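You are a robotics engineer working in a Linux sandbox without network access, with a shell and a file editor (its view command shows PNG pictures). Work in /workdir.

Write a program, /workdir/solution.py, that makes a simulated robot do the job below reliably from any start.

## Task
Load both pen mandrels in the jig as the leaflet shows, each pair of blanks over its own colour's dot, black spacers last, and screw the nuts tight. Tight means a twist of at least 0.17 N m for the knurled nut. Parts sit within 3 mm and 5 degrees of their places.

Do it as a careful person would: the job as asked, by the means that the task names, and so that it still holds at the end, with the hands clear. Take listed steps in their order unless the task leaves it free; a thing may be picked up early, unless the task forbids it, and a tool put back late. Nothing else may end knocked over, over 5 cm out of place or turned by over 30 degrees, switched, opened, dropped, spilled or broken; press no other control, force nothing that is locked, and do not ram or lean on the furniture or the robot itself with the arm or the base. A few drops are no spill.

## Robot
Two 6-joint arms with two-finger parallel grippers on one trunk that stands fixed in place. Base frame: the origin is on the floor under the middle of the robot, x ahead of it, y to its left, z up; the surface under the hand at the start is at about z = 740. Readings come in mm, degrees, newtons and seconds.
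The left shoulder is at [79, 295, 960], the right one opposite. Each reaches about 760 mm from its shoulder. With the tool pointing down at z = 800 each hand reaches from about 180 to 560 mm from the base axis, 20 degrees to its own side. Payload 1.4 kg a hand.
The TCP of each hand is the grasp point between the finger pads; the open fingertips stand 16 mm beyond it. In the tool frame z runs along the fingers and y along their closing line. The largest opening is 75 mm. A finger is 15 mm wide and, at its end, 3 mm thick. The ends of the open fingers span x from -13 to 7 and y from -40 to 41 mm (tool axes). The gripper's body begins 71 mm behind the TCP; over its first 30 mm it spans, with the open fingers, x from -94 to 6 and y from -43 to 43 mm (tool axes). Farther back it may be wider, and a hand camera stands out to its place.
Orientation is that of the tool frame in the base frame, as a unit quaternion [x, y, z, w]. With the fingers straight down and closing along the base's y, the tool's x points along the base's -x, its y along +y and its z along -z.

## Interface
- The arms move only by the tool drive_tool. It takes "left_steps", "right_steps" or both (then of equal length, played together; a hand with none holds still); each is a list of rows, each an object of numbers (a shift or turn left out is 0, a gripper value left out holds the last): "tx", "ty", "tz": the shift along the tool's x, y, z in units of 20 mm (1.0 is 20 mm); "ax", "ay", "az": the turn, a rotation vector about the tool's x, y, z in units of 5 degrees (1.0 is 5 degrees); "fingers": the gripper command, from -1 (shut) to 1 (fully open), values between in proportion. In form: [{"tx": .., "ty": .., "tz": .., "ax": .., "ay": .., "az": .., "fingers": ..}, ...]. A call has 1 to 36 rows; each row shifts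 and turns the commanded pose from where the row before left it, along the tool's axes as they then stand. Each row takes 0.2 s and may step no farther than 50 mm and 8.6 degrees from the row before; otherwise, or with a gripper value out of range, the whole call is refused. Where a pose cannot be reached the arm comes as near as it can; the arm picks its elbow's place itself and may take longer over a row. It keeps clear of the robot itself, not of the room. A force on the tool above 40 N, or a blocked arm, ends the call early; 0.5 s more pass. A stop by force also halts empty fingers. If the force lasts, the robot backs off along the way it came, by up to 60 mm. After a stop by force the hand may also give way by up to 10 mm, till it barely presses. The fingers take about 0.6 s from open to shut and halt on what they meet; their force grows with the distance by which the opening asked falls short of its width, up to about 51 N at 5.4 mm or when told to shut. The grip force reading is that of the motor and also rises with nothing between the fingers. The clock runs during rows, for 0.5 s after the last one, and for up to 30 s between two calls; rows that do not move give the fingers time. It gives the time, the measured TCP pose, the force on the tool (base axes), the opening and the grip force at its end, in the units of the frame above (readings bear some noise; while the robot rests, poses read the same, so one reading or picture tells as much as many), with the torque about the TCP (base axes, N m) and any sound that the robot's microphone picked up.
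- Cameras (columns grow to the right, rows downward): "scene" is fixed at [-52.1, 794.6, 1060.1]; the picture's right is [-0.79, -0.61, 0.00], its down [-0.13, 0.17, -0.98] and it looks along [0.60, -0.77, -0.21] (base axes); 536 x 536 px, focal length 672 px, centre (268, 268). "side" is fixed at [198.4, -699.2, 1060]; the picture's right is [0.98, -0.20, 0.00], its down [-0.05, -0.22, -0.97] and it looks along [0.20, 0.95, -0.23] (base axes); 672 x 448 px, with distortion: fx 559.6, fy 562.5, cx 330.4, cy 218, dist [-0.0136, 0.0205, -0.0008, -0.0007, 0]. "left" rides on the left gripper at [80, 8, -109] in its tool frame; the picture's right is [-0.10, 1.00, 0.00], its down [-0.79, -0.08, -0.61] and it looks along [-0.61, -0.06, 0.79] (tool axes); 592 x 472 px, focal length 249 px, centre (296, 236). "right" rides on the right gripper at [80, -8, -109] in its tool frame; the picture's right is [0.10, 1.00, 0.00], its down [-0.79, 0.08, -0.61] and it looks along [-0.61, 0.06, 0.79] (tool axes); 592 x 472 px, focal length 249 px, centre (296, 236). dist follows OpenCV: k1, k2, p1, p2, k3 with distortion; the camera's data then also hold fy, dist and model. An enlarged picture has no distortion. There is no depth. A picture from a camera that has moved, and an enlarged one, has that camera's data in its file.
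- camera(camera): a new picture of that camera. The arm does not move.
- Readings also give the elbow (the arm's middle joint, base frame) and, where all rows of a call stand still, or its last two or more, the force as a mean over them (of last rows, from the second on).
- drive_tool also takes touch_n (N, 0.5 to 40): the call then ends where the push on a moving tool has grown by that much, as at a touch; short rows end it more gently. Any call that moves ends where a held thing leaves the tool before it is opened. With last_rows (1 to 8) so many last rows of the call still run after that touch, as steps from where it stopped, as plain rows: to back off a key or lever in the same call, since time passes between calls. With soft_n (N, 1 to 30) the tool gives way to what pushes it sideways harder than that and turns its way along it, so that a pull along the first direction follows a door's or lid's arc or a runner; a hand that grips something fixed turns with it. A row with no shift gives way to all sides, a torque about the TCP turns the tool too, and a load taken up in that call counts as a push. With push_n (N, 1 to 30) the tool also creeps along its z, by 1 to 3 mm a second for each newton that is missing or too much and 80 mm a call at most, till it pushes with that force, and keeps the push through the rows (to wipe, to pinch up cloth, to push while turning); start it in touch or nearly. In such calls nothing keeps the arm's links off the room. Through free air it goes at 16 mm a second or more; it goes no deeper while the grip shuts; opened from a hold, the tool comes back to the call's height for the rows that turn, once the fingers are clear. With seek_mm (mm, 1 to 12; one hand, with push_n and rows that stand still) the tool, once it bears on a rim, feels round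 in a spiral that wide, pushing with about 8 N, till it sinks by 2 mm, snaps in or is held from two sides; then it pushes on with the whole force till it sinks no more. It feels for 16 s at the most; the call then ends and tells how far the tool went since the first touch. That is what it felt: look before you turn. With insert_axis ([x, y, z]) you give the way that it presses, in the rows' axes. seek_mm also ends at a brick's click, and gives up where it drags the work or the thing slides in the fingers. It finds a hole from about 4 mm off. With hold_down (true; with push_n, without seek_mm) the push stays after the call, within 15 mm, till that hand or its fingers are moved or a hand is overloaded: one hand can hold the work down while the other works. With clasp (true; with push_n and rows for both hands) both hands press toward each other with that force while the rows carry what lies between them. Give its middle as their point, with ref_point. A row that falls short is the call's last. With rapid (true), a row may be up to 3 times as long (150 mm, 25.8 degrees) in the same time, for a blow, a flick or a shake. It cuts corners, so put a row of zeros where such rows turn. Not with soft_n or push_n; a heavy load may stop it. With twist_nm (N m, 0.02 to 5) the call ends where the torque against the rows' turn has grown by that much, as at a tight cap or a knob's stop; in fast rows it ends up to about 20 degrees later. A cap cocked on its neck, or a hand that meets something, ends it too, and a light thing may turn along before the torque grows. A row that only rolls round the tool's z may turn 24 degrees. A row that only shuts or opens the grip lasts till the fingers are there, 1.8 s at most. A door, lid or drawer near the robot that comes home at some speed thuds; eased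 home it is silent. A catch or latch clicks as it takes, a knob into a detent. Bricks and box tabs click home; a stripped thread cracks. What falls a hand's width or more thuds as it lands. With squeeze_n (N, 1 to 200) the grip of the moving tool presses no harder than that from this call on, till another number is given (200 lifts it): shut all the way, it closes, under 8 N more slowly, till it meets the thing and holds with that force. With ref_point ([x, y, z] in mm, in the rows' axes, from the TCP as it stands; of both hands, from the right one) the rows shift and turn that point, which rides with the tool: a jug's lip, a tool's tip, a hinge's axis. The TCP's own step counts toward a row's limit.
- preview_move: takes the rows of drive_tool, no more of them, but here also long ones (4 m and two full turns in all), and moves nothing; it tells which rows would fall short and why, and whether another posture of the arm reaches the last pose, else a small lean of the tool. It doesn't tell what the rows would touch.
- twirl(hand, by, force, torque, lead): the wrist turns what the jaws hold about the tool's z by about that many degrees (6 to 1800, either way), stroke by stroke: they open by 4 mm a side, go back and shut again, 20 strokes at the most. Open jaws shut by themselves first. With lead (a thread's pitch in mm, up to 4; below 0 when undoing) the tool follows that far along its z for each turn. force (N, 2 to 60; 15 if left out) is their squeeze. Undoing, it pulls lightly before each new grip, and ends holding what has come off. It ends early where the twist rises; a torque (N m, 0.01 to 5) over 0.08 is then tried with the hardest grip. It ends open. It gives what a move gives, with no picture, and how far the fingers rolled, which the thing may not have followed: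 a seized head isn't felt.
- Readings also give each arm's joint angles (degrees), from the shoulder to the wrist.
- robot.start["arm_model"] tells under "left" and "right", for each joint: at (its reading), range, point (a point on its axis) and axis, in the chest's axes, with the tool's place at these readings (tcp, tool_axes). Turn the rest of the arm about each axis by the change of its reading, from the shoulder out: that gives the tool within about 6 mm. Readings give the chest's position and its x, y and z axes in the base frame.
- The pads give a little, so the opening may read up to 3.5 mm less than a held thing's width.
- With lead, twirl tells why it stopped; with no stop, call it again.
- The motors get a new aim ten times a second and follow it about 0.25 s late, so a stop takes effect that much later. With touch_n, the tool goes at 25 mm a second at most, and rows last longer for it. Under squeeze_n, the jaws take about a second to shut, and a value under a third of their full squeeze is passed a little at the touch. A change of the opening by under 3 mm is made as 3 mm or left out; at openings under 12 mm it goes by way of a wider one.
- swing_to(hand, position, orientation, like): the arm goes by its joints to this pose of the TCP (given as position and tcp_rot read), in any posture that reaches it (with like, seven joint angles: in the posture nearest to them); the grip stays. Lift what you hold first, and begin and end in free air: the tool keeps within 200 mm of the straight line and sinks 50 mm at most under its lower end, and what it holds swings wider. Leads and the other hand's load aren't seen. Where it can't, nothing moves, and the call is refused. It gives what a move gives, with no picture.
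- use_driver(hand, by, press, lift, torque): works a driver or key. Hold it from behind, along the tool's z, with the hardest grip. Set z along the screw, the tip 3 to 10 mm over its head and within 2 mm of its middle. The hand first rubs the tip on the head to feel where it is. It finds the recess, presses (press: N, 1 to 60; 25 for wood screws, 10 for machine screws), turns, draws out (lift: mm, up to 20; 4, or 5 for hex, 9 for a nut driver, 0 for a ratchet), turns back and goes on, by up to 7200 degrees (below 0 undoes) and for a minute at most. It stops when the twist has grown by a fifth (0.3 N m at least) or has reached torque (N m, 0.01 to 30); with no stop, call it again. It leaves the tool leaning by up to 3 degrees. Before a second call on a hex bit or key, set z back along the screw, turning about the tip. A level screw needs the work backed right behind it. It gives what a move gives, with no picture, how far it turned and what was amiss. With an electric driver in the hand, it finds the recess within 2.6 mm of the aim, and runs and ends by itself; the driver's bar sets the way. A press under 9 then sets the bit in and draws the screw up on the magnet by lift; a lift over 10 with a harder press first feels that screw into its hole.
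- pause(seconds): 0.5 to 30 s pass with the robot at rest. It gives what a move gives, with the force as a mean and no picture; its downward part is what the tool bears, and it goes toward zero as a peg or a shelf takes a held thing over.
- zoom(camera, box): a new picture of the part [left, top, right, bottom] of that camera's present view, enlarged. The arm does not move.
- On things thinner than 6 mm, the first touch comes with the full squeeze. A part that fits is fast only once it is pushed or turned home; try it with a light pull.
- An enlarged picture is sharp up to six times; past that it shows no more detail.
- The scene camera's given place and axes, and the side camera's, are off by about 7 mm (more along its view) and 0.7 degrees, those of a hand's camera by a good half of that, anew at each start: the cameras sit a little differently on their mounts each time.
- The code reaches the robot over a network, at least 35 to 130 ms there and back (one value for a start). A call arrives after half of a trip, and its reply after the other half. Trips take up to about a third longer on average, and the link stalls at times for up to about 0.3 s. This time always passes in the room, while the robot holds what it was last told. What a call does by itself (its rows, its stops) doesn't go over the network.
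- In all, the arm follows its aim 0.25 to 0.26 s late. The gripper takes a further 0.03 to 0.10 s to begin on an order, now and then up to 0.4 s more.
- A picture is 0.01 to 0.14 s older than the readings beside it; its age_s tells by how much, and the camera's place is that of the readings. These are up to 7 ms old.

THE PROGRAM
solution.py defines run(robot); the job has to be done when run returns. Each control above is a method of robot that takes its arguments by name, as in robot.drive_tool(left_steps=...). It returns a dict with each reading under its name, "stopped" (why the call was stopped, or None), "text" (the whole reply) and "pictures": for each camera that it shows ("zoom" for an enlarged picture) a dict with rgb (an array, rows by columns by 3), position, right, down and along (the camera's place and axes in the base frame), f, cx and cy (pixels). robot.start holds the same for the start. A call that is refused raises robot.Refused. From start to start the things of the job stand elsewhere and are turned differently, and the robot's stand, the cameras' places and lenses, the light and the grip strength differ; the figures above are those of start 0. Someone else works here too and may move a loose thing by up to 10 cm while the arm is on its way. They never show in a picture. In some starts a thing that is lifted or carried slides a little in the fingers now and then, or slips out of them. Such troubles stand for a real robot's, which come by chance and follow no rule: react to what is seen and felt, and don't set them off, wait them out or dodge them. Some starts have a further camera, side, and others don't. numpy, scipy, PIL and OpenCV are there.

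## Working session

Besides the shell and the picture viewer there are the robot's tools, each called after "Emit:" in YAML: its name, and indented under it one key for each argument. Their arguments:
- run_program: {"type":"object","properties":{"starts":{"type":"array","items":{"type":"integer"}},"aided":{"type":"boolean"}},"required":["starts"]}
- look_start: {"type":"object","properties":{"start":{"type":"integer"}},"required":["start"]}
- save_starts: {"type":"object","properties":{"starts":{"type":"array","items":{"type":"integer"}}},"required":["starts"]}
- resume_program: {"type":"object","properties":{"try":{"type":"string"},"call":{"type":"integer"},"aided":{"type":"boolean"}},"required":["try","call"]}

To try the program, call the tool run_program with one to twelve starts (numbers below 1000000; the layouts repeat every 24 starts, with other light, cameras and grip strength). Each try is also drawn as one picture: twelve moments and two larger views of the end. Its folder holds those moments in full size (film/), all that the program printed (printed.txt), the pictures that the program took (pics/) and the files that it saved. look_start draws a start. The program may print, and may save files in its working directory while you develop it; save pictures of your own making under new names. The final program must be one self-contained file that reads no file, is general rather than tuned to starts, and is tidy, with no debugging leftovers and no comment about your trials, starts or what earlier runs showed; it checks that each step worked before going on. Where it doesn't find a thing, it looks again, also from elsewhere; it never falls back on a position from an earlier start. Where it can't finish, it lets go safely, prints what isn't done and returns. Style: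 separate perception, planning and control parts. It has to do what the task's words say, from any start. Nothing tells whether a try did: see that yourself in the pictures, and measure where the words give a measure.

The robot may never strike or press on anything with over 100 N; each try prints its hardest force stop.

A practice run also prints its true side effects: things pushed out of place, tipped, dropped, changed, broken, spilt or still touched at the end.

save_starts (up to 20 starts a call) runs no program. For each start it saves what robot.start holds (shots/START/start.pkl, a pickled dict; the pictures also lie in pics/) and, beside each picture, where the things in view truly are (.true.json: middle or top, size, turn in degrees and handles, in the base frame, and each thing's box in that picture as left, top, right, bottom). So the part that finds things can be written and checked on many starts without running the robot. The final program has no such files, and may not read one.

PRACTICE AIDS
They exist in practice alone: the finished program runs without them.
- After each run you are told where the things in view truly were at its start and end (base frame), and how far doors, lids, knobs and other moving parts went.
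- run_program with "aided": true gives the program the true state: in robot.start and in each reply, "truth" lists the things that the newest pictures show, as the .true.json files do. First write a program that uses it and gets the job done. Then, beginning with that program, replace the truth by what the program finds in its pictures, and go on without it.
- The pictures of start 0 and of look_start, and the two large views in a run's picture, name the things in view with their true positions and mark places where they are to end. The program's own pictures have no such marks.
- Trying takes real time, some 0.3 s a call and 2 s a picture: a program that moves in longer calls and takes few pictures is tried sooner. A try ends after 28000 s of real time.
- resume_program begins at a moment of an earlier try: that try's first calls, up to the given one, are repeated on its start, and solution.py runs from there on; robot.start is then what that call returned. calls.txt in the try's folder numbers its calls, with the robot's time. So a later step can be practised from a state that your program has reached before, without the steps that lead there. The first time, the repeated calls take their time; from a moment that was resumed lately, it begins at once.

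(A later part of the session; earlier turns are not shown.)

```bash
cd /workdir; cat src/h_job*; cat src/e_control*
```

```text
# ======================================================================================
# The job
# ======================================================================================

class Job:
    MOST_SETBACKS = 20

    def __init__(self, robot):
        self.world = World()
        self.arms = [Arm(robot, side, self.world) for side in ("left", "right")]
        self.survey = Survey(self.arms, self.world)
        self.worker, self.transfer = None, None          # these stay set while a step is unfinished
        self.lost, self.doubted = None, []

    def call_up(self, arm):
        self.survey.take_turn(arm)
        self.worker = Worker(arm, self.world)
        return self.worker

    def take(self, transfer):
        worker, body = self.call_up(transfer.arm), transfer.body
        try:
            worker.take(body, transfer.grip, transfer.taking)
        except Trouble as trouble:
            self.world.mishaps.append((transfer.arm.chain, body.pose @ transfer.grip.tool(transfer.taking)))
            self.doubt(body, isinstance(trouble, (Retry, Barred)))
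            raise

    def doubt(self, body, mildly):
        """A thing that was not taken as planned is searched for anew, sooner or later."""
        in_hole = hole_under(self.world, body.at) is not None
        if not (in_hole and mildly):
            self.doubted.append(body)
        if body in self.world.bodies and self.doubted.count(body) > (2 if in_hole else 1 if mildly else 0):
            self.world.bodies.remove(body)

    def put_down(self, place, azimuth):
        """A part that has lain may roll or tip back, so it is left to be searched for."""
        part, self.lost = self.worker.put_down(place, self.transfer.grip, azimuth), place.at
        if not self.transfer.body.lying:
            self.worker.see_standing(part)

    def deliver(self, transfer):
        worker, goal, grip, kind = self.worker, transfer.goal, transfer.grip, transfer.body.kind
        if goal is None:
            return worker.set_mandrel_aside()
        if isinstance(goal, Body):
            return self.put_down(goal, transfer.leaving)
        fit_in = {"mandrel": worker.insert_mandrel, "nut": worker.start_nut}.get(kind, worker.thread_part)
        for attempts_left in (3, 2, 1, 0):
            try:
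                return fit_in(goal, self.world.jig.yaw + transfer.leaving + HEX_PLAY * (kind in BLANKS))
            except Trouble as trouble:
                if not worker.holds():
                    raise
                if not attempts_left:
                    entry = pose_of(goal.entry(transfer.body), self.world.jig.axes)
                    self.world.mishaps.append((transfer.arm.chain, entry @ grip.tool(transfer.leaving)))
                    raise
                print(f"Trying again: {trouble}.")
            if kind == "mandrel":
                worker.raise_mandrel()
            else:
                worker.arm.back_off()

    def turn_nut_over(self, stack):
        """A nut that has slid past the thread is tried the other way up."""
        transfer = overturning(self.arms, self.world, stack)
        if transfer is None:
            raise Hopeless("no hand can turn the nut over")
        self.transfer = replace(transfer, body=transfer.goal, taking=transfer.leaving)   # it is never put back
        self.call_up(transfer.arm).take_nut_off(stack, transfer.grip, transfer.taking)
        self.deliver(self.transfer)

    def recover(self):
        """Get the hand empty and into the open after a setback."""
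        worker, arm, transfer = self.worker, self.worker.arm, self.transfer
        kind, goal, self.lost = transfer.body.kind, transfer.goal, arm.pose[:3, 3]
        if worker.holds() and kind == "mandrel":
            return worker.set_mandrel_aside()
        if worker.holds():
            arm.back_off()
            return self.put_down(transfer.body, transfer.taking)
        arm.open(min(arm.gap + 2 * JAW_ROOM, FULL_GAP))
        arm.back_off()
        if (isinstance(goal, Stack) and goal.bodies and goal.needs == kind and kind in self.world.missing()
                and level_distance(self.lost, goal.socket) < 80):
            worker.look_on_rod(goal, kind, transfer.grip, self.world.jig.yaw + transfer.leaving)

    def step(self):
        """Do the next thing that is left to do."""
        loose_nuts = [stack for stack in self.world.stacks if stack.needs is None and not stack.tight]
        if self.worker:
            self.recover()
        elif self.world.missing():
            self.survey.review(self.world.jig.at if self.lost is None else self.lost)
        elif loose_nuts and not loose_nuts[0].threaded:
            self.turn_nut_over(loose_nuts[0])
        elif loose_nuts:
            arm, grip, azimuth = best_wrench(self.arms, self.world, loose_nuts[0])
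            self.call_up(arm).screw_down(loose_nuts[0], grip, azimuth)
        else:
            transfer = next_transfer(self.arms, self.world)
            if transfer is None:
                raise Hopeless("no hand can get at the next part")
            self.transfer = transfer
            self.take(transfer)
            self.deliver(transfer)
        self.worker = None

    def work(self):
        self.survey.run()
        setbacks = 0
        while self.worker or not all(stack.tight for stack in self.world.stacks):
            try:
                self.step()
            except Trouble as trouble:
                print(f"Setback: {trouble}.")
                setbacks += 1
                if setbacks > self.MOST_SETBACKS:
                    raise Hopeless("there were too many setbacks") from trouble

    def finish(self):
        """Leave the hands empty and clear, and tell what is left undone."""
        for _ in range(2):
            with suppress(Trouble):
                if self.worker:
                    self.recover()
                self.worker = None
        for arm in self.arms:
            with suppress(Trouble):
                arm.park()
        for stack in self.world.stacks:
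            if stack.needs:
                print(f"The {stack.colour} side still lacks: {', '.join(ORDER[len(stack.bodies):])}.")
            elif not stack.tight:
                print(f"The nut on the {stack.colour} side is not tight.")


def run(robot):
    job = Job(robot)
    try:
        job.work()
        print("Both mandrels are loaded and their nuts are tight.")
    except (Hopeless, Trouble) as reason:
        print(f"The job is not done: {reason}.")
    job.finish()

# ======================================================================================
# Control
# ======================================================================================

# Degrees by which each joint trails its aim: without load, for each N m of load, and to one side.
FRICTION = np.array([0.37, 0.65, 1.0, 0.75, 0.85, 0.85])
LOAD_FRICTION = np.array([0, 0.095, 0, 0.25, 0, 0])
BIAS = np.array([0.0, -0.35, -0.1, 0.0, 0.0, 0.0])
COMPLIANCE = np.array([0, 0.6, 0.7, 5, 5, 5])             # degrees for each N m that a held thing adds
STICTION = np.array([0.45, 0.6, 0.45, 0.4, 0.4, 0.35])
TAP_GAIN = np.array([0.45, 0.38, 0.48, 0.4, 0.42, 0.38])   # how far a joint follows a tap of one row
GEAR_PLAY, READING_NOISE = 0.15, 0.1
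STRETCHED = 44.0                                         # with the elbow straighter, a tap throws the hand about
STAGE = 40.0


class Arm:
    """One arm with its hand and camera."""

    def __init__(self, robot, side, world):
        self.robot, self.side, self.world = robot, side, world
        self.chain = Chain(robot.start, side)
        self.play, self.joints, self.load = np.zeros(6), self.chain.zero, None
        self.stiction = np.array([STICTION] * 2)         # downward and upward, as last felt
        self.drift = np.zeros(6)                         # by how much moves have lately missed
        self.read(robot.start)
        self.aim = self.joints
        self.command = self.chain.read_pose(self.joints)

    # ---- Readings

    def read(self, reply):
        self.reply = reply
        pose = pose_of(self.reading("position"), Rotation.from_quat(self.reading("tcp_rot")).as_matrix())
        self.moved_to(self.chain.joints_at(pose, self.reading("joint angles")[JOINTS], [0.05] * 3 + [0.1] * 3))

    def reading(self, name):
        return np.array(self.reply[f"{self.side}_{name}"], float)

    def moved_to(self, joints):
        change = joints - self.joints
        self.play = np.clip(self.play + change * (np.abs(change) > READING_NOISE) / GEAR_PLAY, -1, 1)
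        self.joints = joints

    gap = property(lambda self: float(self.reading("finger_gap")))
    twist = property(lambda self: float(self.reading("torque")[2]))
    pose = property(lambda self: self.chain.pose(self.joints, self.play))
    held = property(lambda self: self.load.posed(self.pose @ self.load.pose))

    def view(self, box):
        """An enlarged picture, with the camera where it truly is."""
        view = View(self.robot.zoom(camera=self.side, box=[int(edge) for edge in box])["pictures"]["zoom"])
        tool = view.pose @ np.linalg.inv(self.chain.read_mount)
        self.moved_to(self.chain.joints_at(tool, self.joints, [0.05] * 3 + [0.01] * 3))
        view.pose = self.pose @ self.chain.mount()
        return view

    def wide_view(self):
        """The half of the picture that the hand leaves free, at twice the size."""
        width, height = self.frame.size // 2
        left, right = self.view((0, 0, width, height)), self.view((width, 0, 2 * width, height))
        gain = np.median((left.rgb[:, -1] + 1.0) / (right.rgb[:, 0] + 1.0), 0)
        halves = [left.rgb / np.maximum(gain, 1), right.rgb * np.minimum(gain, 1)]
        left.rgb, left.pose = np.hstack(halves).round().astype(np.uint8), right.pose
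        return left

    def close_view(self, points, border=8.0):
        """An enlarged picture of these points, with a border in mm."""
        frame = self.frame
        pixels = frame.project(points)
        reach = np.ptp(pixels, axis=0) / 2 + border * frame.focal / frame.depth(points).min()
        half = frame.size / 2 * np.clip((2 * reach / frame.size).max(), 1 / 6, 1)
        middle = np.clip((pixels.min(0) + pixels.max(0)) / 2, half, frame.size - half)
        return self.view(np.r_[middle - half, middle + half].round())

    @property
    def frame(self):
        """The camera as it now stands, without a new picture."""
        view = copy(self.chain.lens)
        view.pose = self.pose @ self.chain.mount()
        return view

    # ---- Moves

    def rows_to(self, aim, rapid):
        """The rows that take the commanded pose to these joint aims."""
        goal, rows = self.chain.read_pose(aim), []
        shift, turn = np.split(difference(goal, self.command), 2)
        count = int(max(np.linalg.norm(shift) / 49, np.linalg.norm(turn) / 8.5) / (1 + 2 * rapid)) + 1
        for _ in range(count):
            values = np.r_[shift @ self.command[:3, :3] / 20, turn @ self.command[:3, :3] / 5] / count
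            rows.append(dict(zip(("tx", "ty", "tz", "ax", "ay", "az"), values.tolist())))
            self.command = pose_of(self.command[:3, 3] + shift / count, turned(turn / count) @ self.command[:3, :3])
        self.command, self.aim = goal, aim
        self.moved_to(np.clip(self.joints, aim - 3.5 * FRICTION, aim + 3.5 * FRICTION))
        return rows

    def drive(self, aims, **options):
        """Go through joint aims, a row each."""
        self.send([row for aim in aims for row in self.rows_to(aim, "rapid" in options)], **options)

    def send(self, rows, **options):
        for first in range(0, len(rows), 36):
            self.read(self.robot.drive_tool(**{f"{self.side}_steps": rows[first:first + 36]}, **options))
            stopped = self.reply["stopped"]
            if stopped or any("out of reach" in key for key in self.reply):
                self.aim, self.command = self.joints, self.chain.read_pose(self.joints)
                self.resync()
                raise Stopped(f"the {self.side} arm was stopped: {stopped}") if stopped else Short(f"the {self.side} arm fell short")

    def resync(self):
        """Tell the arm its commanded pose outright; rows only tell it steps, whose errors add up."""
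        with suppress(self.robot.Refused):
            self.read(self.robot.swing_to(hand=self.side, position=self.command[:3, 3].tolist(),
                                          orientation=Rotation.from_matrix(self.command[:3, :3]).as_quat().tolist(),
                                          like=self.reading("joint angles").tolist()))

    def friction(self, joints):
        return FRICTION + LOAD_FRICTION * np.abs(self.chain.loads(joints))

    def bias(self, joints):
        """The middle of the friction's band: the aim that leaves each joint free of it."""
        if self.load is None:
            return BIAS + self.drift
        lifts = np.degrees(self.chain.jacobian(self.chain.links(joints), self.load.middle)[..., 2, :]) / 1000
        return BIAS + self.drift + COMPLIANCE * WEIGHTS[self.load.kind] * lifts

    def glide(self, way, rest=2, **options):
        """Go through joint poses, a row each, with aims that lead them by the friction."""
        way = np.vstack([way] + [way[-1]] * rest)
        leads = [np.clip((self.aim - self.bias(self.joints) - self.joints) / self.friction(self.joints), -1, 1)]
        for step in np.diff(way, axis=0, prepend=[self.joints]):
            leads.append(np.clip(leads[-1] + step / 0.15, -1, 1))
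        self.drive(way + self.bias(way) + leads[1:] * self.friction(way), **options)

    def tap(self, wanted):
        """Move the joints by small angles: a short, strong aim breaks their friction."""
        before, way = self.joints, np.sign(wanted)
        index = (way > 0).astype(int), np.arange(6)
        middle = before + self.bias(before)
        kick = way * (self.friction(before) + self.stiction[index]) + wanted / TAP_GAIN
        self.drive([middle, middle + kick, middle + wanted, middle + wanted], rapid=True)
        self.play[0] = 0.0                               # the jolt leaves the first joint anywhere in its play
        short = (np.abs(wanted) - (self.joints - before) * way) * np.abs(way)
        stuck = (short > 0.85 * np.abs(wanted)) & (way != 0)
        self.stiction[index] = np.clip(self.stiction[index] + 0.1 * stuck + np.clip(short, -0.25, 0.1) / 2, -0.3, 1.1)

    def miss(self, goal, point=(0, 0, 0)):
        """The shift of a point of the tool, and the turn, that would take the tool to the goal."""
        offset = pose_of(point, np.eye(3))
        return difference(goal @ offset, self.pose @ offset)

    def settle(self, goal, level, upright, turn=1.0, point=(0, 0, 0), tries=16):
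        """Bring the tool within these tolerances of the goal, or as near as it will go."""
        allowed, gently = np.array([level, level, upright, turn, turn, turn]), self.joints[2] < STRETCHED
        long_moves = 0
        for _ in range(tries):
            miss = self.miss(goal, point) / allowed
            if np.linalg.norm(miss) < 1 or long_moves > 3 - 2 * gently:
                return
            slope = self.chain.jacobian(self.chain.links(self.joints), point) / allowed[:, None]
            effects = np.linalg.norm(slope, axis=0)
            for held_still in (1e6, 0.0):                # the first joint has most play, so it is spared if it can be
                wanted = np.linalg.solve(slope.T @ slope + np.diag(0.03 * effects ** 2 + 0.3 + held_still * np.eye(6)[0]),
                                         slope.T @ miss)
                if np.linalg.norm(miss - slope @ wanted) < 0.8:
                    break
            if gently or np.abs(wanted[:3]).max() > 1.0 or np.abs(wanted).max() > 2.0:
                self.follow([self.reach(goal)], 12)
                long_moves += 1
                continue
            worth = np.abs(wanted) * effects
            try:
                self.tap(np.clip(wanted, -0.6, 0.6) * (worth > min(0.3, worth.max() / 2)))
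            except Short:                                # close to the robot's body, there is no room for taps
                gently = True

    def follow(self, way, step=45.0, rest=2):
        self.glide(paced([self.joints, *way], step), rest)

    def straight(self, *goals, step=9.0, **options):
        """Move the tool along straight lines through these poses."""
        pose, poses = self.pose, []
        for goal in goals:
            change = difference(goal, pose)
            count = int(np.linalg.norm(change * TURN_WEIGHT) / step) + 2
            shares = np.linspace(0, 1, count + 1)[1:, None]
            poses += list(pose_of(pose[:3, 3] + shares * change[:3], turned(shares * change[3:]) @ pose[:3, :3]))
            pose = goal
        way, reached = self.chain.solve(np.array(poses), self.joints)
        if not reached.all():
            raise Barred(f"the {self.side} arm can't go straight to its goal")
        self.glide(way, **options)

    def nodded(self, joints, depth):
        """These joints, with the hand lowered by the shoulder alone."""
        return joints + [0, -depth / self.chain.jacobian(self.chain.links(joints))[2, 1], 0, 0, 0, 0]

    def nod(self, depth):
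        """Lower the hand in a way that lets no other joint stray."""
        self.glide(np.linspace(self.joints, self.nodded(self.joints, depth), 6)[1:])

    def above(self, pose, depth):
        """The pose from which a nod of that depth leads to this one."""
        return self.chain.pose(self.nodded(self.reach(pose), -depth))

    def swing(self, pose, centre, first, last, step=6.0, **options):
        """Turn the tool from a pose about the upright through centre, from one angle to another."""
        count = int(abs(last - first) / step) + 2
        angles = np.interp(np.arange(1.0, count + 1), [0, 1, count - 1, count], [0, 0.5, count - 1.5, count - 1]) / (count - 1)
        way, reached = self.chain.solve(swung(pose, centre, first + angles * (last - first)))
        if not reached.all():
            raise Barred(f"the {self.side} arm can't swing round the nut")
        self.glide(way, **options)

    def back_off(self):
        """Out from between the things, by the way that leaves most room."""
        steps, options = np.linspace(0.2, 1, 5)[:, None], []
        for back, up in ((0, 50), (STAND_OFF, 0), (STAND_OFF, 20), (30, 45), (0, 20)):
            goals = shifted(self.pose, steps * (up * UP - back * forward(self.pose)))
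            joints, reached = self.chain.solve(goals, self.joints)
            if reached.all():
                options.append((clearance(self.chain, joints, self.world.solids(), self.gap, self.load).sum(), goals[-1]))
        if options:
            self.straight(max(options, key=lambda option: option[0])[1])

    def travel(self, goal, watch=None):
        """Go through free air to these joint readings; watch is called after each short stage."""
        self.resync()
        way = route(self.chain, self.joints, goal, self.world.solids(), self.gap, self.load)
        if way is None:
            raise Barred(f"the {self.side} arm has no free way")
        if watch:
            rows = paced(way, 25)
            gone = np.linalg.norm(np.diff(self.chain.pose(rows)[:, :3, 3], axis=0), axis=1).cumsum()
            for stage in np.split(rows, np.flatnonzero(np.diff(gone // STAGE, prepend=0)) + 1):
                self.glide(stage)
                watch()
        else:
            self.follow(way[1:])
            self.drift += 0.2 * np.clip(goal - self.joints, -1, 1) * (np.abs(goal - way[-2]) > 1.5)

    def reach(self, pose):
        """Joint readings for a pose near the present one, or else in the usual posture."""
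        for near in (self.joints, None)[::1 if level_distance(pose[:3, 3], self.pose[:3, 3]) < 100 else -1]:
            joints, reached = self.chain.solve(pose, near)
            if reached:
                return joints
        raise Barred(f"the {self.side} arm can't reach its goal")

    def rise(self):
        """From the start, straight up to over the tallest thing."""
        place = self.pose[:3, 3] * [1, 1, 0] + (TABLE + 312) * UP
        axes = tool_axes(bearing(place - self.chain.points[0]), 22)
        self.follow([self.chain.solve(pose_of(place, axes), self.joints)[0]])

    def park(self):
        """Out of the other arm's way."""
        outward = np.sign(self.chain.points[0, 1]) * 60
        place = self.chain.points[0] * [1, 1, 0] + 290 * heading(outward) + (TABLE + 315) * UP
        goal = self.chain.solve(pose_of(place, tool_axes(outward, 20)))[0]
        if span(goal, self.joints) > 60:
            self.travel(goal)

    # ---- Fingers

    def work_fingers(self, fingers, **options):
        with suppress(Stopped):                          # a stop halts the fingers, but eases the arm
            return self.send([{"fingers": fingers}, {}], **options)
        self.send([{"fingers": fingers}, {}], **options)

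    def open(self, gap=FULL_GAP):
        self.load = None
        self.work_fingers(2 * min(gap / FULL_GAP, 1.0) - 1)

    def shut(self, force):
        self.work_fingers(-1.0, squeeze_n=force)
```

```bash
cd /workdir; python3 dev/mont.py 6 300 $(for i in 221 222 223 224 264 265 266 267 268 272 280 290 296 297 298 302 303 304 314 316 318 319 320 331; do printf "runs/060_start109/see_%03d.jpg " $i; done); sed -n 1,420p src/b_perception.py
```

```text
# ======================================================================================
# Perception
# ======================================================================================

def sample(image, pixels):
    """The image's values at any array of pixel places; zero outside of it."""
    flat = pixels.reshape(-1, 2).astype(np.float32)
    count = len(flat)
    width = max(1, min(count, 4096))
    padded = np.zeros((count + -count % width, 2), np.float32)
    padded[:count] = flat
    values = cv2.remap(image, padded.reshape(-1, width, 2), None, cv2.INTER_LINEAR)
    return values.reshape(len(padded), -1)[:count].reshape(pixels.shape[:-1] + image.shape[2:])


class Edges:
    """Strength and direction of the colour edges in an image."""

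    def __init__(self, rgb, mask):
        self.colour = cv2.GaussianBlur(np.log(rgb.astype(np.float32) + 20), (0, 0), 1.0)
        across = cv2.Sobel(self.colour, -1, 1, 0, scale=1 / 8)
        down = cv2.Sobel(self.colour, -1, 0, 1, scale=1 / 8)
        add = np.ones((1, 3), np.float32)
        xx, yy, xy = (cv2.transform(p, add) for p in (across * across, down * down, across * down))
        self.tensor = np.dstack([xx, yy, xy])
        self.noise = float(max(6 * np.median((xx + yy)[::5, ::5]), 2e-4))
        self.direction = np.dstack([xx - yy, 2 * xy]) / (xx + yy + self.noise)[..., None]
        if mask is not None:
            self.direction[mask > 0] = 0

    def agreement(self, pixels, normals):
        """Near 1 where an edge runs across the normal, near 0 on plain or jumbled ground."""
        seen, x, y = sample(self.direction, pixels), normals[..., 0], normals[..., 1]
        return seen[..., 0] * (x * x - y * y) + seen[..., 1] * 2 * x * y

    def nearest(self, pixels, normals, reach):
        """How far along each normal the next edge lies, and how clear it is."""
        steps = np.arange(-reach, reach + 0.01, 0.5)
        tensor = sample(self.tensor, pixels[:, None] + normals[:, None] * steps[:, None])
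        x, y = normals[:, :1], normals[:, 1:]
        slope = np.sqrt(np.maximum(0, tensor[..., 0] * x * x + tensor[..., 1] * y * y
                                   + 2 * tensor[..., 2] * x * y))
        peaks = np.zeros_like(slope)
        inner = slope[:, 1:-1]
        peaks[:, 1:-1] = inner * ((inner >= slope[:, :-2]) & (inner > slope[:, 2:]))
        merit = peaks / (peaks + 2 * self.noise ** 0.5) * np.exp(-0.85 * (steps / reach) ** 2)
        best, rows = np.clip(merit.argmax(1), 1, len(steps) - 2), np.arange(len(pixels))
        a, b, c = (slope[rows, best + k] for k in (-1, 0, 1))
        between = np.clip(0.5 * (a - c) / np.minimum(a - 2 * b + c, -1e-9), -1, 1)
        power = peaks[rows, best] ** 2
        return steps[best] + 0.5 * between, power / (power + self.noise)


class View:
    """A picture with the pose of its camera; `mask` is set where the hand hides the scene."""

    def __init__(self, picture):
        self.rgb = np.asarray(picture["rgb"])
        self.focal = picture["f"]
        self.centre = np.array([picture["cx"], picture["cy"]]) - 0.5
        self.pose = pose_of(picture["position"],
                            turned(turn_of(np.c_[picture["right"], picture["down"], picture["along"]])))
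        self.mask = None

    eye = property(lambda self: self.pose[:3, 3])
    axes = property(lambda self: self.pose[:3, :3])
    size = property(lambda self: np.array(self.rgb.shape[1::-1]))

    @cached_property
    def edges(self):
        return Edges(self.rgb, self.mask)

    def forget(self):
        self.__dict__.pop("edges", None)

    def cut(self, points, border=25):
        """The part of the view round these points; None if few of them are in it."""
        shown = self.shows(points)
        if shown.mean() < 0.3:
            return None
        pixels = self.project(points[shown])
        low = np.maximum(pixels.min(0) - border, 0).astype(int)
        window = tuple(slice(low[k], int(pixels[:, k].max() + border)) for k in (1, 0))
        part = copy(self)
        part.forget()
        part.rgb, part.centre = self.rgb[window], self.centre - low
        part.mask = None if self.mask is None else self.mask[window].copy()
        return part

    def reduced(self, share):
        """The same view with fewer pixels."""
        small, size = copy(self), np.round(self.size * share).astype(int)
        small.forget()
        small.rgb = cv2.resize(self.rgb, size, interpolation=cv2.INTER_AREA)
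        small.mask = None if self.mask is None else cv2.resize(self.mask, size, interpolation=cv2.INTER_AREA)
        small.focal, small.centre = self.focal * size[0] / self.size[0], (self.centre + 0.5) * size / self.size - 0.5
        return small

    def hide(self, points):
        """Mask what lies behind the hull of these points."""
        if self.mask is None:
            self.mask = np.zeros(self.rgb.shape[:2], np.uint8)
        if self.depth(points).min() > 10:
            cv2.fillConvexPoly(self.mask, cv2.convexHull(self.project(points).astype(np.int32)), 255)

    def depth(self, points):
        return (points - self.eye) @ self.axes[:, 2]

    def project(self, points):
        local = (points - self.eye) @ self.axes
        return self.centre + self.focal * local[..., :2] / np.maximum(local[..., 2:], 1.0)

    def ray(self, pixels):
        slope = (np.asarray(pixels, float) - self.centre) / self.focal
        return np.concatenate([slope, np.ones_like(slope[..., :1])], -1) @ self.axes.T

    def at_height(self, pixels, height):
        ray = self.ray(pixels)
        return self.eye + ray * (height - self.eye[2]) / np.minimum(ray[..., 2:], -1e-3)

    def open_at(self, pixels):
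        inside = ((pixels > 2) & (pixels < self.size - 3)).all(-1)
        return inside if self.mask is None else inside & (sample(self.mask, pixels) == 0)

    def shows(self, points):
        return self.open_at(self.project(points)) & (self.depth(points) > 20)

    def trace(self, points, tangents):
        """Pixels and normals of a contour."""
        pixels = self.project(points)
        along = unit(self.project(points + 0.05 * tangents) - pixels)
        return pixels, np.stack([-along[..., 1], along[..., 0]], -1)


# ---- Contours: points with tangents in a thing's own axes, as seen from an eye ---------

def arc(radius, height, count, middle=0.0, half=180.0, centre=(0.0, 0.0)):
    angle = np.radians(middle + half * (2 * (np.arange(count) + 0.5) / count - 1))
    cos, sin = np.cos(angle), np.sin(angle)
    return np.c_[centre[0] + radius * cos, centre[1] + radius * sin, np.full(count, height),
                 -sin, cos, np.zeros(count)]


def line(start, end, count):
    start, way = np.array(start, float), np.subtract(end, start)
    share = (np.arange(count)[:, None] + 0.5) / count
    return np.c_[start + way * share, np.tile(unit(way), (count, 1))]


def flanks(radius, low, high, eye, count):
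    """The two lines that bound a cylinder."""
    half = np.arccos(min(1.0, radius / np.hypot(*eye[:2])))
    angles = np.arctan2(eye[1], eye[0]) + np.array([-half, half])
    return [line([x, y, low], [x, y, high], count)
            for x, y in zip(radius * np.cos(angles), radius * np.sin(angles))]


def polygon(flat, sides, centre=(0.0, 0.0)):
    """Corners of a regular polygon that has a side facing along y."""
    angle = np.pi / 2 + (np.arange(sides) + 0.5) * 2 * np.pi / sides
    return centre + np.c_[np.cos(angle), np.sin(angle)] * flat / np.cos(np.pi / sides)


def prism(corners, low, high, eye, count, upright, rounding=0.0):
    """The visible rims and the bounding edges of a prism."""
    following = np.roll(corners, -1, 0)
    way = following - corners
    facing = (eye[0] - corners[:, 0]) * way[:, 1] - (eye[1] - corners[:, 1]) * way[:, 0] > 0
    lines = []
    for i, (a, b) in enumerate(zip(corners, following)):
        lines += [line([*a, z], [*b, z], count)
                  for z, exposed in ((high, eye[2] > high), (low, eye[2] < low))
                  if exposed or facing[i]]
        if facing[i] != facing[i - 1]:
            a = a - rounding * unit(a)
            lines.append(line([*a, low], [*a, high], upright))
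    return lines


def rims(profile, eye, count):
    """The edges of a turned shape that face the eye; its profile runs outward, up and inward."""
    faces, lines = unit(np.diff(profile, axis=0)), []
    for corner, pair in zip(profile[1:], zip(faces, faces[1:])):
        ring = arc(*corner, count)
        sight = unit(eye - ring[:, :3])
        outward = sight[:, 0] * ring[:, 4] - sight[:, 1] * ring[:, 3]
        lines.append(ring[np.maximum(*[rise * outward - run * sight[:, 2] for run, rise in pair]) > 0.03])
    return lines


def outer_lines(profile, eye, count):
    """The lines that bound a slender turned shape on both sides."""
    side = unit(np.cross(UP, eye))
    return [line(sign * r * side + low * UP, sign * s * side + high * UP, count)
            for (r, low), (s, high) in zip(profile, profile[1:]) for sign in (-1, 1)]


def outline(corners, eye, spacing):
    """The lines that bound a convex shape."""
    rays = corners - eye
    ahead = unit(rays.mean(0))
    flat = rays @ np.linalg.svd(ahead[None])[2][1:].T / (rays @ ahead)[:, None]
    ring = corners[cv2.convexHull(flat.astype(np.float32), returnPoints=False).ravel()]
    counts = (np.linalg.norm(np.roll(ring, -1, 0) - ring, axis=1) / spacing).astype(int)
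    return [line(a, b, count) for a, b, count in zip(ring, np.roll(ring, -1, 0), counts) if count > 1]


def part_contour(kind, eye, detail):
    radius, height = PARTS[kind]
    toward = bearing(eye)
    if kind in BLANKS and detail > 2:
        side, end = BLANK_CHAMFERS
        section = np.array([(x * a, y * b) for x, y in product((1, -1), repeat=2)
                            for a, b in ((radius, radius - side), (radius - side, radius))])
        lines = outline(np.vstack([np.c_[section * (1 - inset / radius), np.full(8, z)] for inset, z
                                   in ((end, 0), (0, end), (0, height - end), (end, height))]), eye, 1.3)
    elif kind in BLANKS:
        lines = prism(polygon(radius, 4), 0.1, height - 0.1, eye, 4 * detail, 9 * detail, 0.4)
    elif detail > 2:
        inner, low, high = radius - CHAMFERS[kind], CHAMFERS[kind], height - CHAMFERS[kind]
        lines = flanks(radius, low, high, eye, 4 * detail) + rims(
            [(0, 0), (inner, 0), (radius, low), (radius, high), (inner, height), (0, height)], eye, 16 * detail)
    else:
        half = np.degrees(np.arccos(min(1.0, radius / np.hypot(*eye[:2]))))
        lines = flanks(radius, 0.5, height - 0.5, eye, 4 * detail)
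        for z, exposed in ((height - 0.15, eye[2] > height), (0.15, eye[2] < 0)):
            lines.append(arc(radius - 0.15, z, 20 * detail) if exposed
                         else arc(radius - 0.15, z, 10 * detail, toward, half))
    for z, inward in ((height, -0.85), (0.0, 0.85)):
        steepness = (z - eye[2]) * np.sign(inward) / np.hypot(*eye[:2])
        if steepness > 0.04 and detail == 1:
            lines.append(arc((BORE + BORE_MOUTH) / 2, z + inward / 2, 8))
        elif steepness > 0.04:
            lines += [arc(BORE_MOUTH, z, 6 * detail)] + [arc(BORE, z + inward, 3 * detail, toward + 180, 70)] * int(steepness > 0.2)
    return lines


def tip_contour(eye, detail, bare):
    """The upper end of a mandrel, down to the height bare."""
    shoulder = MANDREL - THREAD
    thread = [(3.0 if k % 2 else 2.47, MANDREL - 1.1 - k * PITCH / 2) for k in range(28, -1, -1)]
    lines = outer_lines(thread, eye, 1) + outer_lines([thread[-1], (1.92, MANDREL)], eye, detail)
    lines += rims([thread[-1], (1.92, MANDREL), (0, MANDREL)], eye, 6 * detail)
    lines.append(arc(ROD_RADIUS, shoulder, 5 * detail, bearing(eye), 70))
    if bare < shoulder - 3:
        lines += flanks(ROD_RADIUS, bare, shoulder, eye, int((shoulder - bare) * detail / 3))
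    return lines


def raised_contour(eye, detail, kind, low):
    """A part that sits on a mandrel from the height low on."""
    return [edge + np.r_[low * UP, 0, 0, 0] for edge in part_contour(kind, eye - low * UP, detail)]


def collar_contour(eye, detail, sunk=0.0):
    """A mandrel's hexagon, less what is sunk in a socket, with a piece of its rod."""
    corners, lines = polygon(COLLAR_FLAT, 6), flanks(ROD_RADIUS, COLLAR_TOP + 2, COLLAR_TOP + 24, eye, 5 * detail)
    lines += [edge for edge in prism(corners, SHANK + 0.5 + sunk, COLLAR_TOP - 2, eye, 2 * detail, 6 * detail)
              if not sunk or edge[-1, 2] > SHANK + 1 + sunk]
    return lines + [edge for edge in prism(corners * 0.84, COLLAR_TOP - 0.1, COLLAR_TOP, eye, 2 * detail, 1)
                    if len(edge) > 1 and edge[0, 2] > COLLAR_TOP - 0.05]


def shank_contour(eye, detail):
    """A mandrel's hexagon and the taper under it."""
    return (collar_contour(eye, detail) + [arc(SHANK_END, 0.3, 6 * detail, bearing(eye), 80)]
            + outer_lines([(SHANK_END, 1), (SHANK_RADIUS - 0.1, SHANK - 5)], eye, 10 * detail))


def rod_contour(eye, detail, middle):
    """A piece of a mandrel's bare rod."""
    return flanks(ROD_RADIUS, middle - 13, middle + 13, eye, 10 * detail)


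def socket_contour(eye, detail):
    """The chamfered mouth of a socket, with its dot."""
    lines = [arc(DOT_RADIUS, 0, 10 * detail, centre=(-DOT_OFFSET, 0))]
    for flat, z in ((SOCKET_MOUTH, 0.0), (SOCKET_MOUTH - 2, -2.0)):
        corners = polygon(flat, 6)
        lines += [line([*a, z], [*b, z], 3 * detail) for a, b in zip(corners, np.roll(corners, -1, 0))
                  if z == 0 or unit(a + b) @ unit(eye[:2]) < -0.3]
    return lines


def jig_contour(eye, detail):
    x, y = JIG_HALF
    z = JIG_HEIGHT - 0.8
    lines = [line([s * x, 4 - y, z], [s * x, y - 4, z], 12 * detail) for s in (-1, 1)]
    for side in (-1, 1):
        lines.append(line([4 - x, side * y, z], [x - 4, side * y, z], 6 * detail))
        lines.append(arc(DOT_RADIUS, JIG_HEIGHT, 12 * detail, centre=(-DOT_OFFSET, side * SOCKET_OFFSET)))
        corners = polygon(SOCKET_MOUTH, 6, np.array([0, side * SOCKET_OFFSET]))
        lines += [line([*a, JIG_HEIGHT], [*b, JIG_HEIGHT], 2 * detail)
                  for a, b in zip(corners, np.roll(corners, -1, 0))]
    return lines


def whole(body, eye, detail):
    if body.kind == "jig":
        return jig_contour(eye, detail)
    if body.kind == "socket":
        return socket_contour(eye, detail)
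    if body.kind == "mandrel":
        return flanks(ROD_RADIUS, COLLAR_TOP + 3, MANDREL - THREAD, eye, 12 * detail)
    return part_contour(body.kind, eye, detail)


def contour(body, eye, detail=1):
    """Points and tangents, in the base frame, of the edges that a body shows to an eye."""
    eye = body.local(eye)
    lines = np.vstack(body.feature(eye, detail) if body.feature else whole(body, eye, detail))
    return body.point(lines[:, :3]), lines[:, 3:] @ body.axes.T


def collar_of(mandrel, sunk=0.0):
    return replace(mandrel, feature=partial(collar_contour, sunk=sunk), pivot=60.0)


def shank_of(mandrel):
    return replace(mandrel, feature=shank_contour, pivot=45.0)


def rod_of(mandrel, middle):
    return replace(mandrel, feature=partial(rod_contour, middle=middle), pivot=middle)


# ---- Matching contours with pictures ---------------------------------------------------

def match(body, view, detail=1, least=0.6):
    """How well the picture shows the body's contour; None if too little of it is in view."""
    points, tangents = contour(body, view.eye, detail)
    shown = view.shows(points)
    if shown.mean() < least:
        return None
    return float(view.edges.agreement(*view.trace(points, tangents))[shown].mean())


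def fit(body, views, spread, reaches=(4, 3, 2, 2), detail=2):
    """Move a body so that its contour lies on the edges in the views.

    spread tells how far the pose may be off: three shifts and three turns about its middle, or rows of such.
    """
    spread = np.diag(spread) if np.ndim(spread) == 1 else spread
    firmness, moved = np.linalg.inv(spread.T @ spread + 1e-8 * np.eye(6)), np.zeros(6)
    for reach in reaches:
        slopes, gaps, weights = [np.zeros((0, 6))], [[]], [[]]
        for view in views:
            points, tangents = contour(body, view.eye, detail)
            shown = view.shows(points)
            if shown.sum() < 6:
                continue
            points = points[shown]
            pixels, normals = view.trace(points, tangents[shown])
            gap, weight = view.edges.nearest(pixels, normals, reach)
            local = (points - view.eye) @ view.axes
            inward = -(normals * local[:, :2]).sum(1) / local[:, 2]
            shift = (np.c_[normals, inward] * view.focal / local[:, 2:]) @ view.axes.T
            slopes.append(np.c_[shift, np.radians(np.cross(points - body.middle, shift))])
            gaps.append(gap)
            weights.append(weight)
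        slope, gap, weight = np.vstack(slopes), np.concatenate(gaps), np.concatenate(weights)
        step = np.zeros(6)
        for scale in (reach, reach / 2, reach / 3, reach / 3):
            trust = 0.3 * weight / (1 + ((gap - slope @ step) / scale) ** 2)
            step = np.linalg.solve((slope.T * trust) @ slope + firmness, (slope.T * trust) @ gap - firmness @ moved)
        moved += step
        body = body.moved(step[:3], step[3:])
    return body


def slide(body, view, radius, scales=(1.0,), turns=((0, 0, 0),), detail=1):
    """Search radius pixels round the body's place in one view; scales move it along the line of sight."""
    steps = np.arange(-int(radius), int(radius) + 1)
    shifts = np.stack(np.meshgrid(steps, steps), -1).reshape(-1, 2).astype(np.float32)
    middle = view.project(body.middle)
    best = replace(body, score=-1.0)
    for turn in turns:
        trial = body.moved(0.0, turn)
        pixels, normals = view.trace(*contour(trial, view.eye, detail))
        for scale in scales:
            tried = (middle + (pixels - middle) * scale).astype(np.float32) + shifts[:, None]
            scores = view.edges.agreement(tried, normals.astype(np.float32)).mean(1)
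            k = scores.argmax()
            if scores[k] > best.score:
                place = view.eye + view.ray(middle + shifts[k]) * view.depth(body.middle) / scale
                best = replace(trial.moved(place - body.middle), score=float(scores[k]))
    return best


def locate(body, view, radius, turning=(0, 0, 0), farther=0.03, tipping=0.0):
    """Find a body in a close view: within radius mm, a turn either way and a share of its distance."""
    depth, turning = view.depth(body.middle), np.array(turning, float)
    turns = np.outer(evenly(np.linalg.norm(turning), 3.0), unit(turning))
    thread = body.kind == "mandrel" and (body.pivot or 0) > MANDREL - THREAD
    coarse = view.reduced(min(1.0, (6.0 if thread else 2.5) * depth / view.focal))
    scales = 1 + evenly(max(farther, 0.06 * (body.kind in BLANKS)), 0.015 if thread else 0.03)
    spread = [3, 3, 3, *np.maximum(np.minimum(np.abs(turning) / 2, 8), [tipping, tipping, 0])]
    firsts = [fit(slide(body, coarse, radius * coarse.focal / depth, scales, some, 2), [coarse], spread, (2, 2), 2)
              for some in np.array_split(turns, len(turns) // 8 * 2 + 1)]
    ray = (firsts[0].middle - view.eye) / view.depth(firsts[0].middle)
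    starts = firsts + [first.moved((first.middle - view.eye) * ((depth + change) / view.depth(first.middle) - 1))
                       for first, change in product(firsts, (-2.5, 0, 2.5))]
    sides, rise = ((-0.4, 0.4), PITCH) if thread else ((0.0,), 0.5)
    best = replace(body, score=-1.0)
    for _ in range(4):                                   # a fit may lock onto a chamfer, or a thread's wrong turn
        found = [fit(start, [view], spread, (3, 2, 2) if thread else (4, 3, 2, 2), 3) for start in starts]
        for trial in found:
            trial.score = match(trial, view, 3, 0.5) or 0.0
        before, best = best.score, max(found + [best], key=lambda trial: trial.score)
        if best.score < before + 0.015:
            break
        starts = [best.moved(view.axes @ [side, up * rise, 0] + ray * change) for side, up, change
                  in product(sides, (-1, 0, 1), (-2.2, 2.2) if thread else (-2.5, 0, 2.5))]
    return best


def looks_black(mandrel, view):
    """Whether the view is dark where a mandrel's hexagon would be."""
    pixels = view.project(mandrel.point(np.vstack([arc(7.5, z, 8)[:, :3] for z in (60, 64, 68)])))
```

View /tmp/a.png

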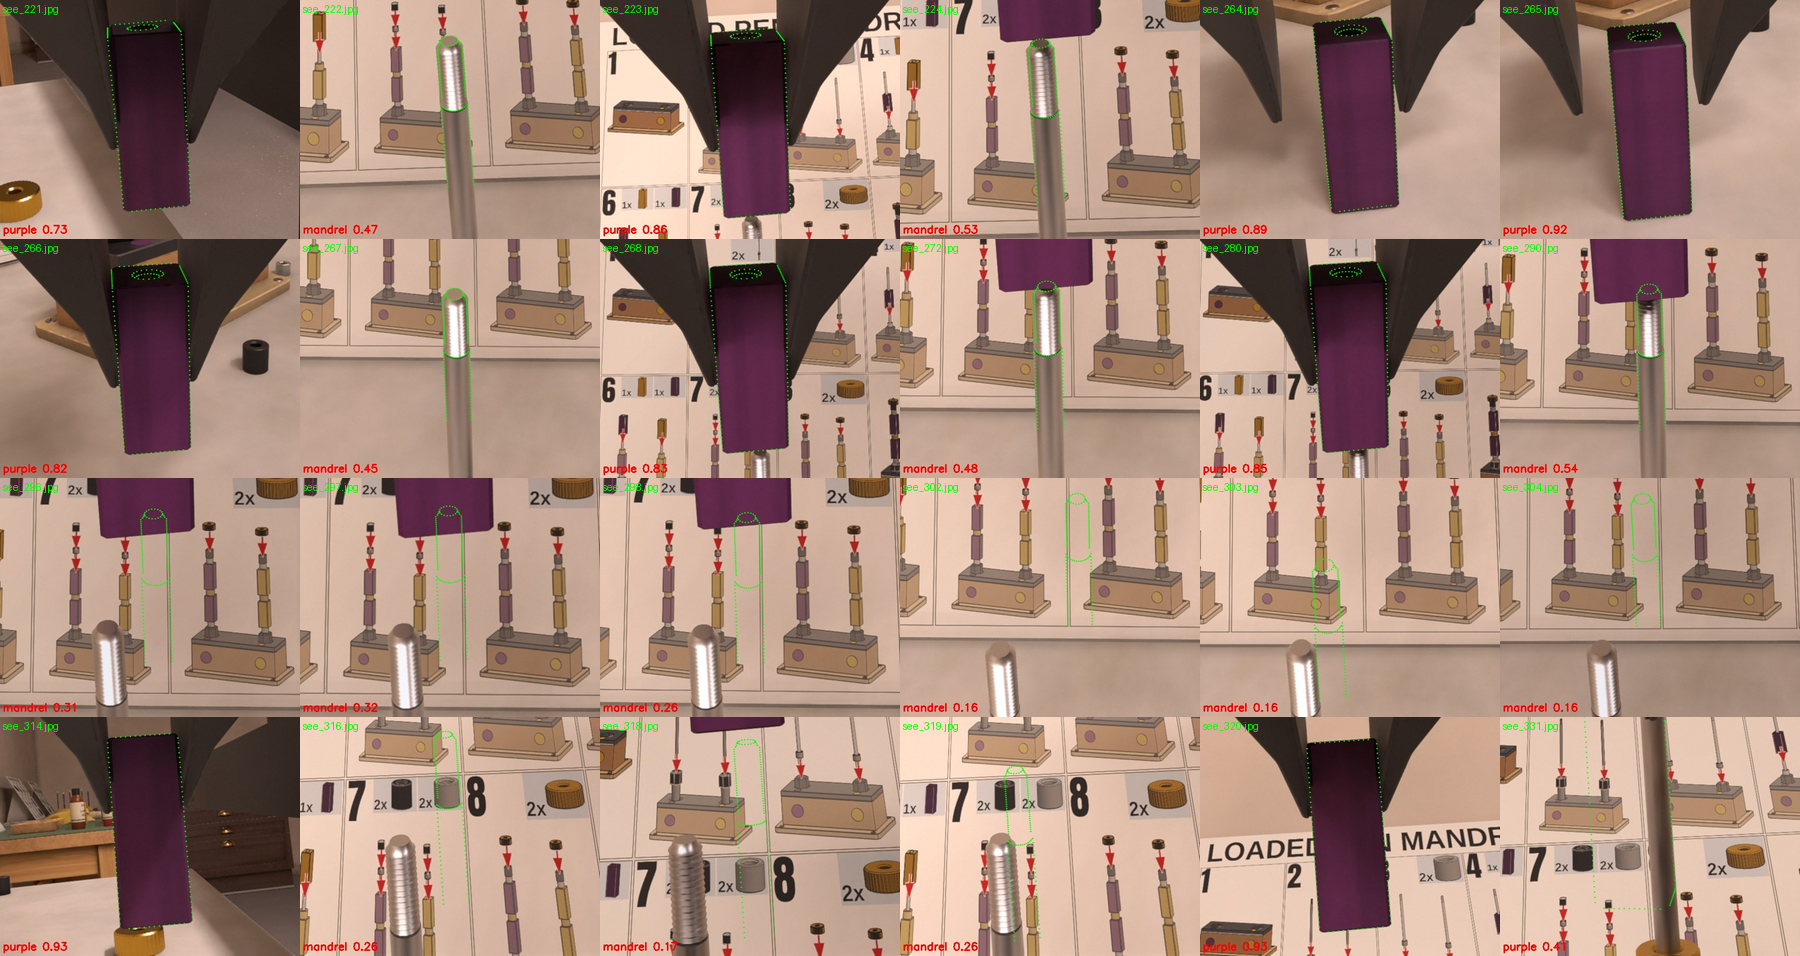

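```bash
cd /workdir; python3 dev/mont.py 6 300 $(for i in 267 269 270 271 272 273 274 275 276 277 278 279 281 282 283 284 285 286 287 288 289 290 291 292 293 294 295 296 299 300; do printf "runs/060_start109/see_%03d.jpg " $i; done); cat dev/hooks.py; sed -n 1,60p src/d_planning.py
```

```text
import pickle, os, time, io, glob, traceback, json
from PIL import Image
np.set_printoptions(precision=2,suppress=True,linewidth=200)
class Counter:
    def __init__(s,robot): s.__dict__.update(robot=robot,n=0,start=robot.start,Refused=robot.Refused,t=robot.start['time_s'],truth=robot.start.get('truth'),last=robot.start)
    def __getattr__(s,k):
        f=getattr(s.robot,k)
        def g(*a,**kw):
            s.n+=1; r=f(*a,**kw); s.t=r.get('time_s',s.t)
            if 'left_position' in r:
                s.last=r; h='left' if 'left_steps' in kw or kw.get('hand')=='left' else 'right'; rows=kw.get(h+'_steps',())
                if k!='camera': open('readings.txt','a').write('%d %.1f %s %s n%d %s p%s F%s T%s gap %.1f g %.0f %s %s\n'%(s.n,s.t,k[:5],h[0],len(rows),{a:b for a,b in kw.items() if a in('rapid','twist_nm','squeeze_n','touch_n','soft_n','push_n')} or '',np.round(r[h+'_position'],1),np.round(r[h+'_wrist_force'],0),np.round(r[h+'_torque'],2),r[h+'_finger_gap'],r[h+'_gripper_force'],r.get('stopped') or '',{a:b for a,b in r.items() if not a.startswith(('left','right','chest')) and a not in('text','pictures','time_s','stopped','truth')} or ''))
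            if any('out of reach' in q for q in r) or 'short' in r.get('text',''): open('readings.txt','a').write('TEXT '+r['text'][:900].replace('\n',' | ')+'\n')
            if r.get('truth'): s.truth=r['truth']
            return r
        return g
NAMES=('Fix','Body','View','Shot','Chain','World','Arm','Survey','Job','Transfer','Grip','Stack','Worker','Lookout')
class P(pickle.Pickler):
    def persistent_id(s,o):
        if type(o).__name__=='Counter': return 'robot'
        if type(o).__name__=='function' and o.__name__ in globals(): return o.__name__
        if isinstance(o,type) and o.__name__ in NAMES : return o.__name__
    def reducer_override(s,o):
        if type(o).__name__ in NAMES and not isinstance(o,type):
            import copyreg
            d={k:v for k,v in o.__dict__.items() if k!='edges'}
            if 'rgb' in d: d['rgb']=cv2.imencode('.png',d['rgb'])[1].tobytes()
            return copyreg._reconstructor,(type(o),object,None),d
        return NotImplemented
def dump(o,name):
    with open(name,'wb') as f: P(f).dump(o)
def append(o,name):
    with open(name,'ab') as f: P(f).dump(o)
def each(name):
    with open(name,'rb') as f:
        while f.peek(1):
            o=undump(f)
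            if isinstance(o,list): yield from o
            else: yield o
def undump(name,robot=None):
    class U(pickle.Unpickler):
        def persistent_load(s,k): return robot if k=='robot' else globals()[k]
    def setstate(s,d):
        s.__dict__.update(d)
        if isinstance(s.rgb,bytes): s.rgb=cv2.imdecode(np.frombuffer(s.rgb,np.uint8),-1)
    View.__setstate__=setstate
    return U(open(name,'rb') if isinstance(name,str) else name).load()
VERBOSE=[1]; LOG=[]; SEEN=[0]
def _wrap():
    global locate,find_pinched
    g,t,l,fp=Arm.glide,Arm.tap,locate,find_pinched
    def glide(s,way,*a,**k):
        b=s.joints; g(s,way,*a,**k); LOG.append(('glide',s.side,b,np.array(way),s.aim,s.joints,s.chain.loads(s.joints),s.load.kind if s.load else None,s.bias(s.joints)))
    def tap(s,w):
        b=s.joints; st=s.stiction.copy(); t(s,w); LOG.append(('tap',s.side,b,w,st,s.joints,s.chain.loads(b),s.load.kind if s.load else None,s.bias(s.joints)))
    def loc(body,view,*a,**k): return show(l(body,view,*a,**k),body,view,a,k)
    def pin(body,p,h,view,*a): return show(fp(body,p,h,view,*a),body,view,(p,h,*a),{'pinched':1})
    def show(f,body,view,a,k):
        if os.getcwd().count('/runs/') or os.path.exists('pics'):
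            img=view.rgb.copy()
            for u in view.project(contour(f,view.eye,3)[0]):
                if np.abs(u).max()<1e4: cv2.circle(img,tuple(np.round(u*8).astype(int)),6,(0,255,0),-1,cv2.LINE_AA,3)
            img=np.ascontiguousarray(img[::-1,::-1]); cv2.putText(img,'%s %.2f'%(f.kind,f.score),(5,460),0,.7,(255,0,0),2)
            if VERBOSE[0]: print('  see',SEEN[0]+1,f.kind,f.middle-body.middle,turn_of(f.axes@body.axes.T).round(1),'%.2f'%f.score)
            SEEN[0]+=1; Image.fromarray(img).save('see_%03d.jpg'%SEEN[0],quality=88); v=copy(view); v.forget(); append(('see',SEEN[0],body,f,v,a,k),'sees.pkl')
        return f
    Arm.glide,Arm.tap,locate,find_pinched=glide,tap,loc,pin
_wrap()
def snap(robot,name,cam='scene',box=None):
    p=(robot.zoom(camera=cam,box=box)['pictures']['zoom'] if box else robot.camera(camera=cam)['pictures'][cam]); Image.fromarray(np.asarray(p['rgb'])).save(name+'.png')
def resumed(robot,path):
    """state saved by an earlier try"""
    robot=Counter(robot); return robot,undump('/workdir/runs/'+path,robot)
def draw(view,pts,col=(0,255,0),img=None,k=1):
    img=cv2.resize(view.rgb,None,fx=k,fy=k,interpolation=cv2.INTER_CUBIC) if img is None else img
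    for u in (view.project(pts)+.5)*k-.5:
        if np.abs(u).max()<1e4: cv2.circle(img,tuple(np.round(u*8).astype(int)),6,col,-1,cv2.LINE_AA,3)
    return img

# ======================================================================================
# Planning
# ======================================================================================

FAR = 60.0                                               # clearances count up to this
BRUSH = 6.0                                              # how far the fingers may be bent aside by the jig


def finger_balls():
    """Balls (x, y, z, radius) that fill one finger; y counts from its inner face."""
    balls = []
    for z in (14, 10.5, 6, 0.5, -6, -14, -23, -33, -44, -56):
        radius = (3 + 0.3 * (16 - z)) / 2
        low, high = np.interp(z, [-56, -44, -23, 14], [-98, -84, -44, -6.5]) + 1.3 * radius, 6.5 - radius
        balls += [(x, radius, z, radius) for x in np.linspace(low, high, int((high - low) / radius / 1.6) + 2)]
    return np.array(balls)


FINGER_BALLS = finger_balls()
HAND_BALLS = np.array([(x, y, -75, 14) for x in (-83, -63, -44, -25, -5) for y in (-32, -11, 11, 32)]
                      + [(-80, 0, -96, 16)] + [(-43, 0, z, 31) for z in (-105, -130, -155, -178)]
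                      + [(x, 0, -118, 9) for x in (0, 14, 28, 42, 56, 70)])
CAMERA_BALL = np.array([0, 0, -12, 19.0])                # in the camera's axes


def prisms(body):
    """Rounded prisms (half x, half y, rounding, low, high) that bound a body."""
    if body.kind == "jig":
        return [(*JIG_HALF, 0, 0, JIG_HEIGHT), (*JIG_FOOT, 0, 0, FOOT_HEIGHT)]
    if body.kind == "rack":
        return [(*RACK_HALF, 0, 0, RACK_HEIGHT), (*RACK_FOOT, 0, 0, FOOT_HEIGHT)]
    if body.kind == "mandrel":
        return [(0, 0, SHANK_RADIUS, 0, SHANK), (0, 0, COLLAR_FLAT * 1.15, SHANK, COLLAR_TOP),
                (0, 0, ROD_RADIUS, COLLAR_TOP, MANDREL)]
    radius, height = PARTS[body.kind]
    return [(radius, radius, 0, 0, height) if body.kind in BLANKS else (0, 0, radius, 0, height)]


def block(low, high):
    """An upright box as a solid."""
    return pose_of(np.add(low, high) / 2, np.eye(3)), np.subtract(high, low) / 2, 0.0


def solids_of(body, lenient=False):
    """A blank, which tips over easily, is given a berth; if lenient, the fingers may brush the jig and the rack."""
    berth, shapes = 2.5 * (body.kind in BLANKS), prisms(body)
    if lenient and body.kind in ("jig", "rack"):         # and they may come down on the foot
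        berth, shapes = -BRUSH, shapes[:1]
    return [(pose_of(body.point([0, 0, (low + high) / 2]), body.axes), np.array([x, y, (high - low) / 2 + berth]),
             rounding + berth) for x, y, rounding, low, high in shapes]


def column(place, radius, height=75.0):
    return pose_of(place + height / 2 * UP, np.eye(3)), np.array([0, 0, height / 2]), radius


def balls_of(body):
    """Balls that cover a body, in the frame that it is posed in."""
    balls = []
```

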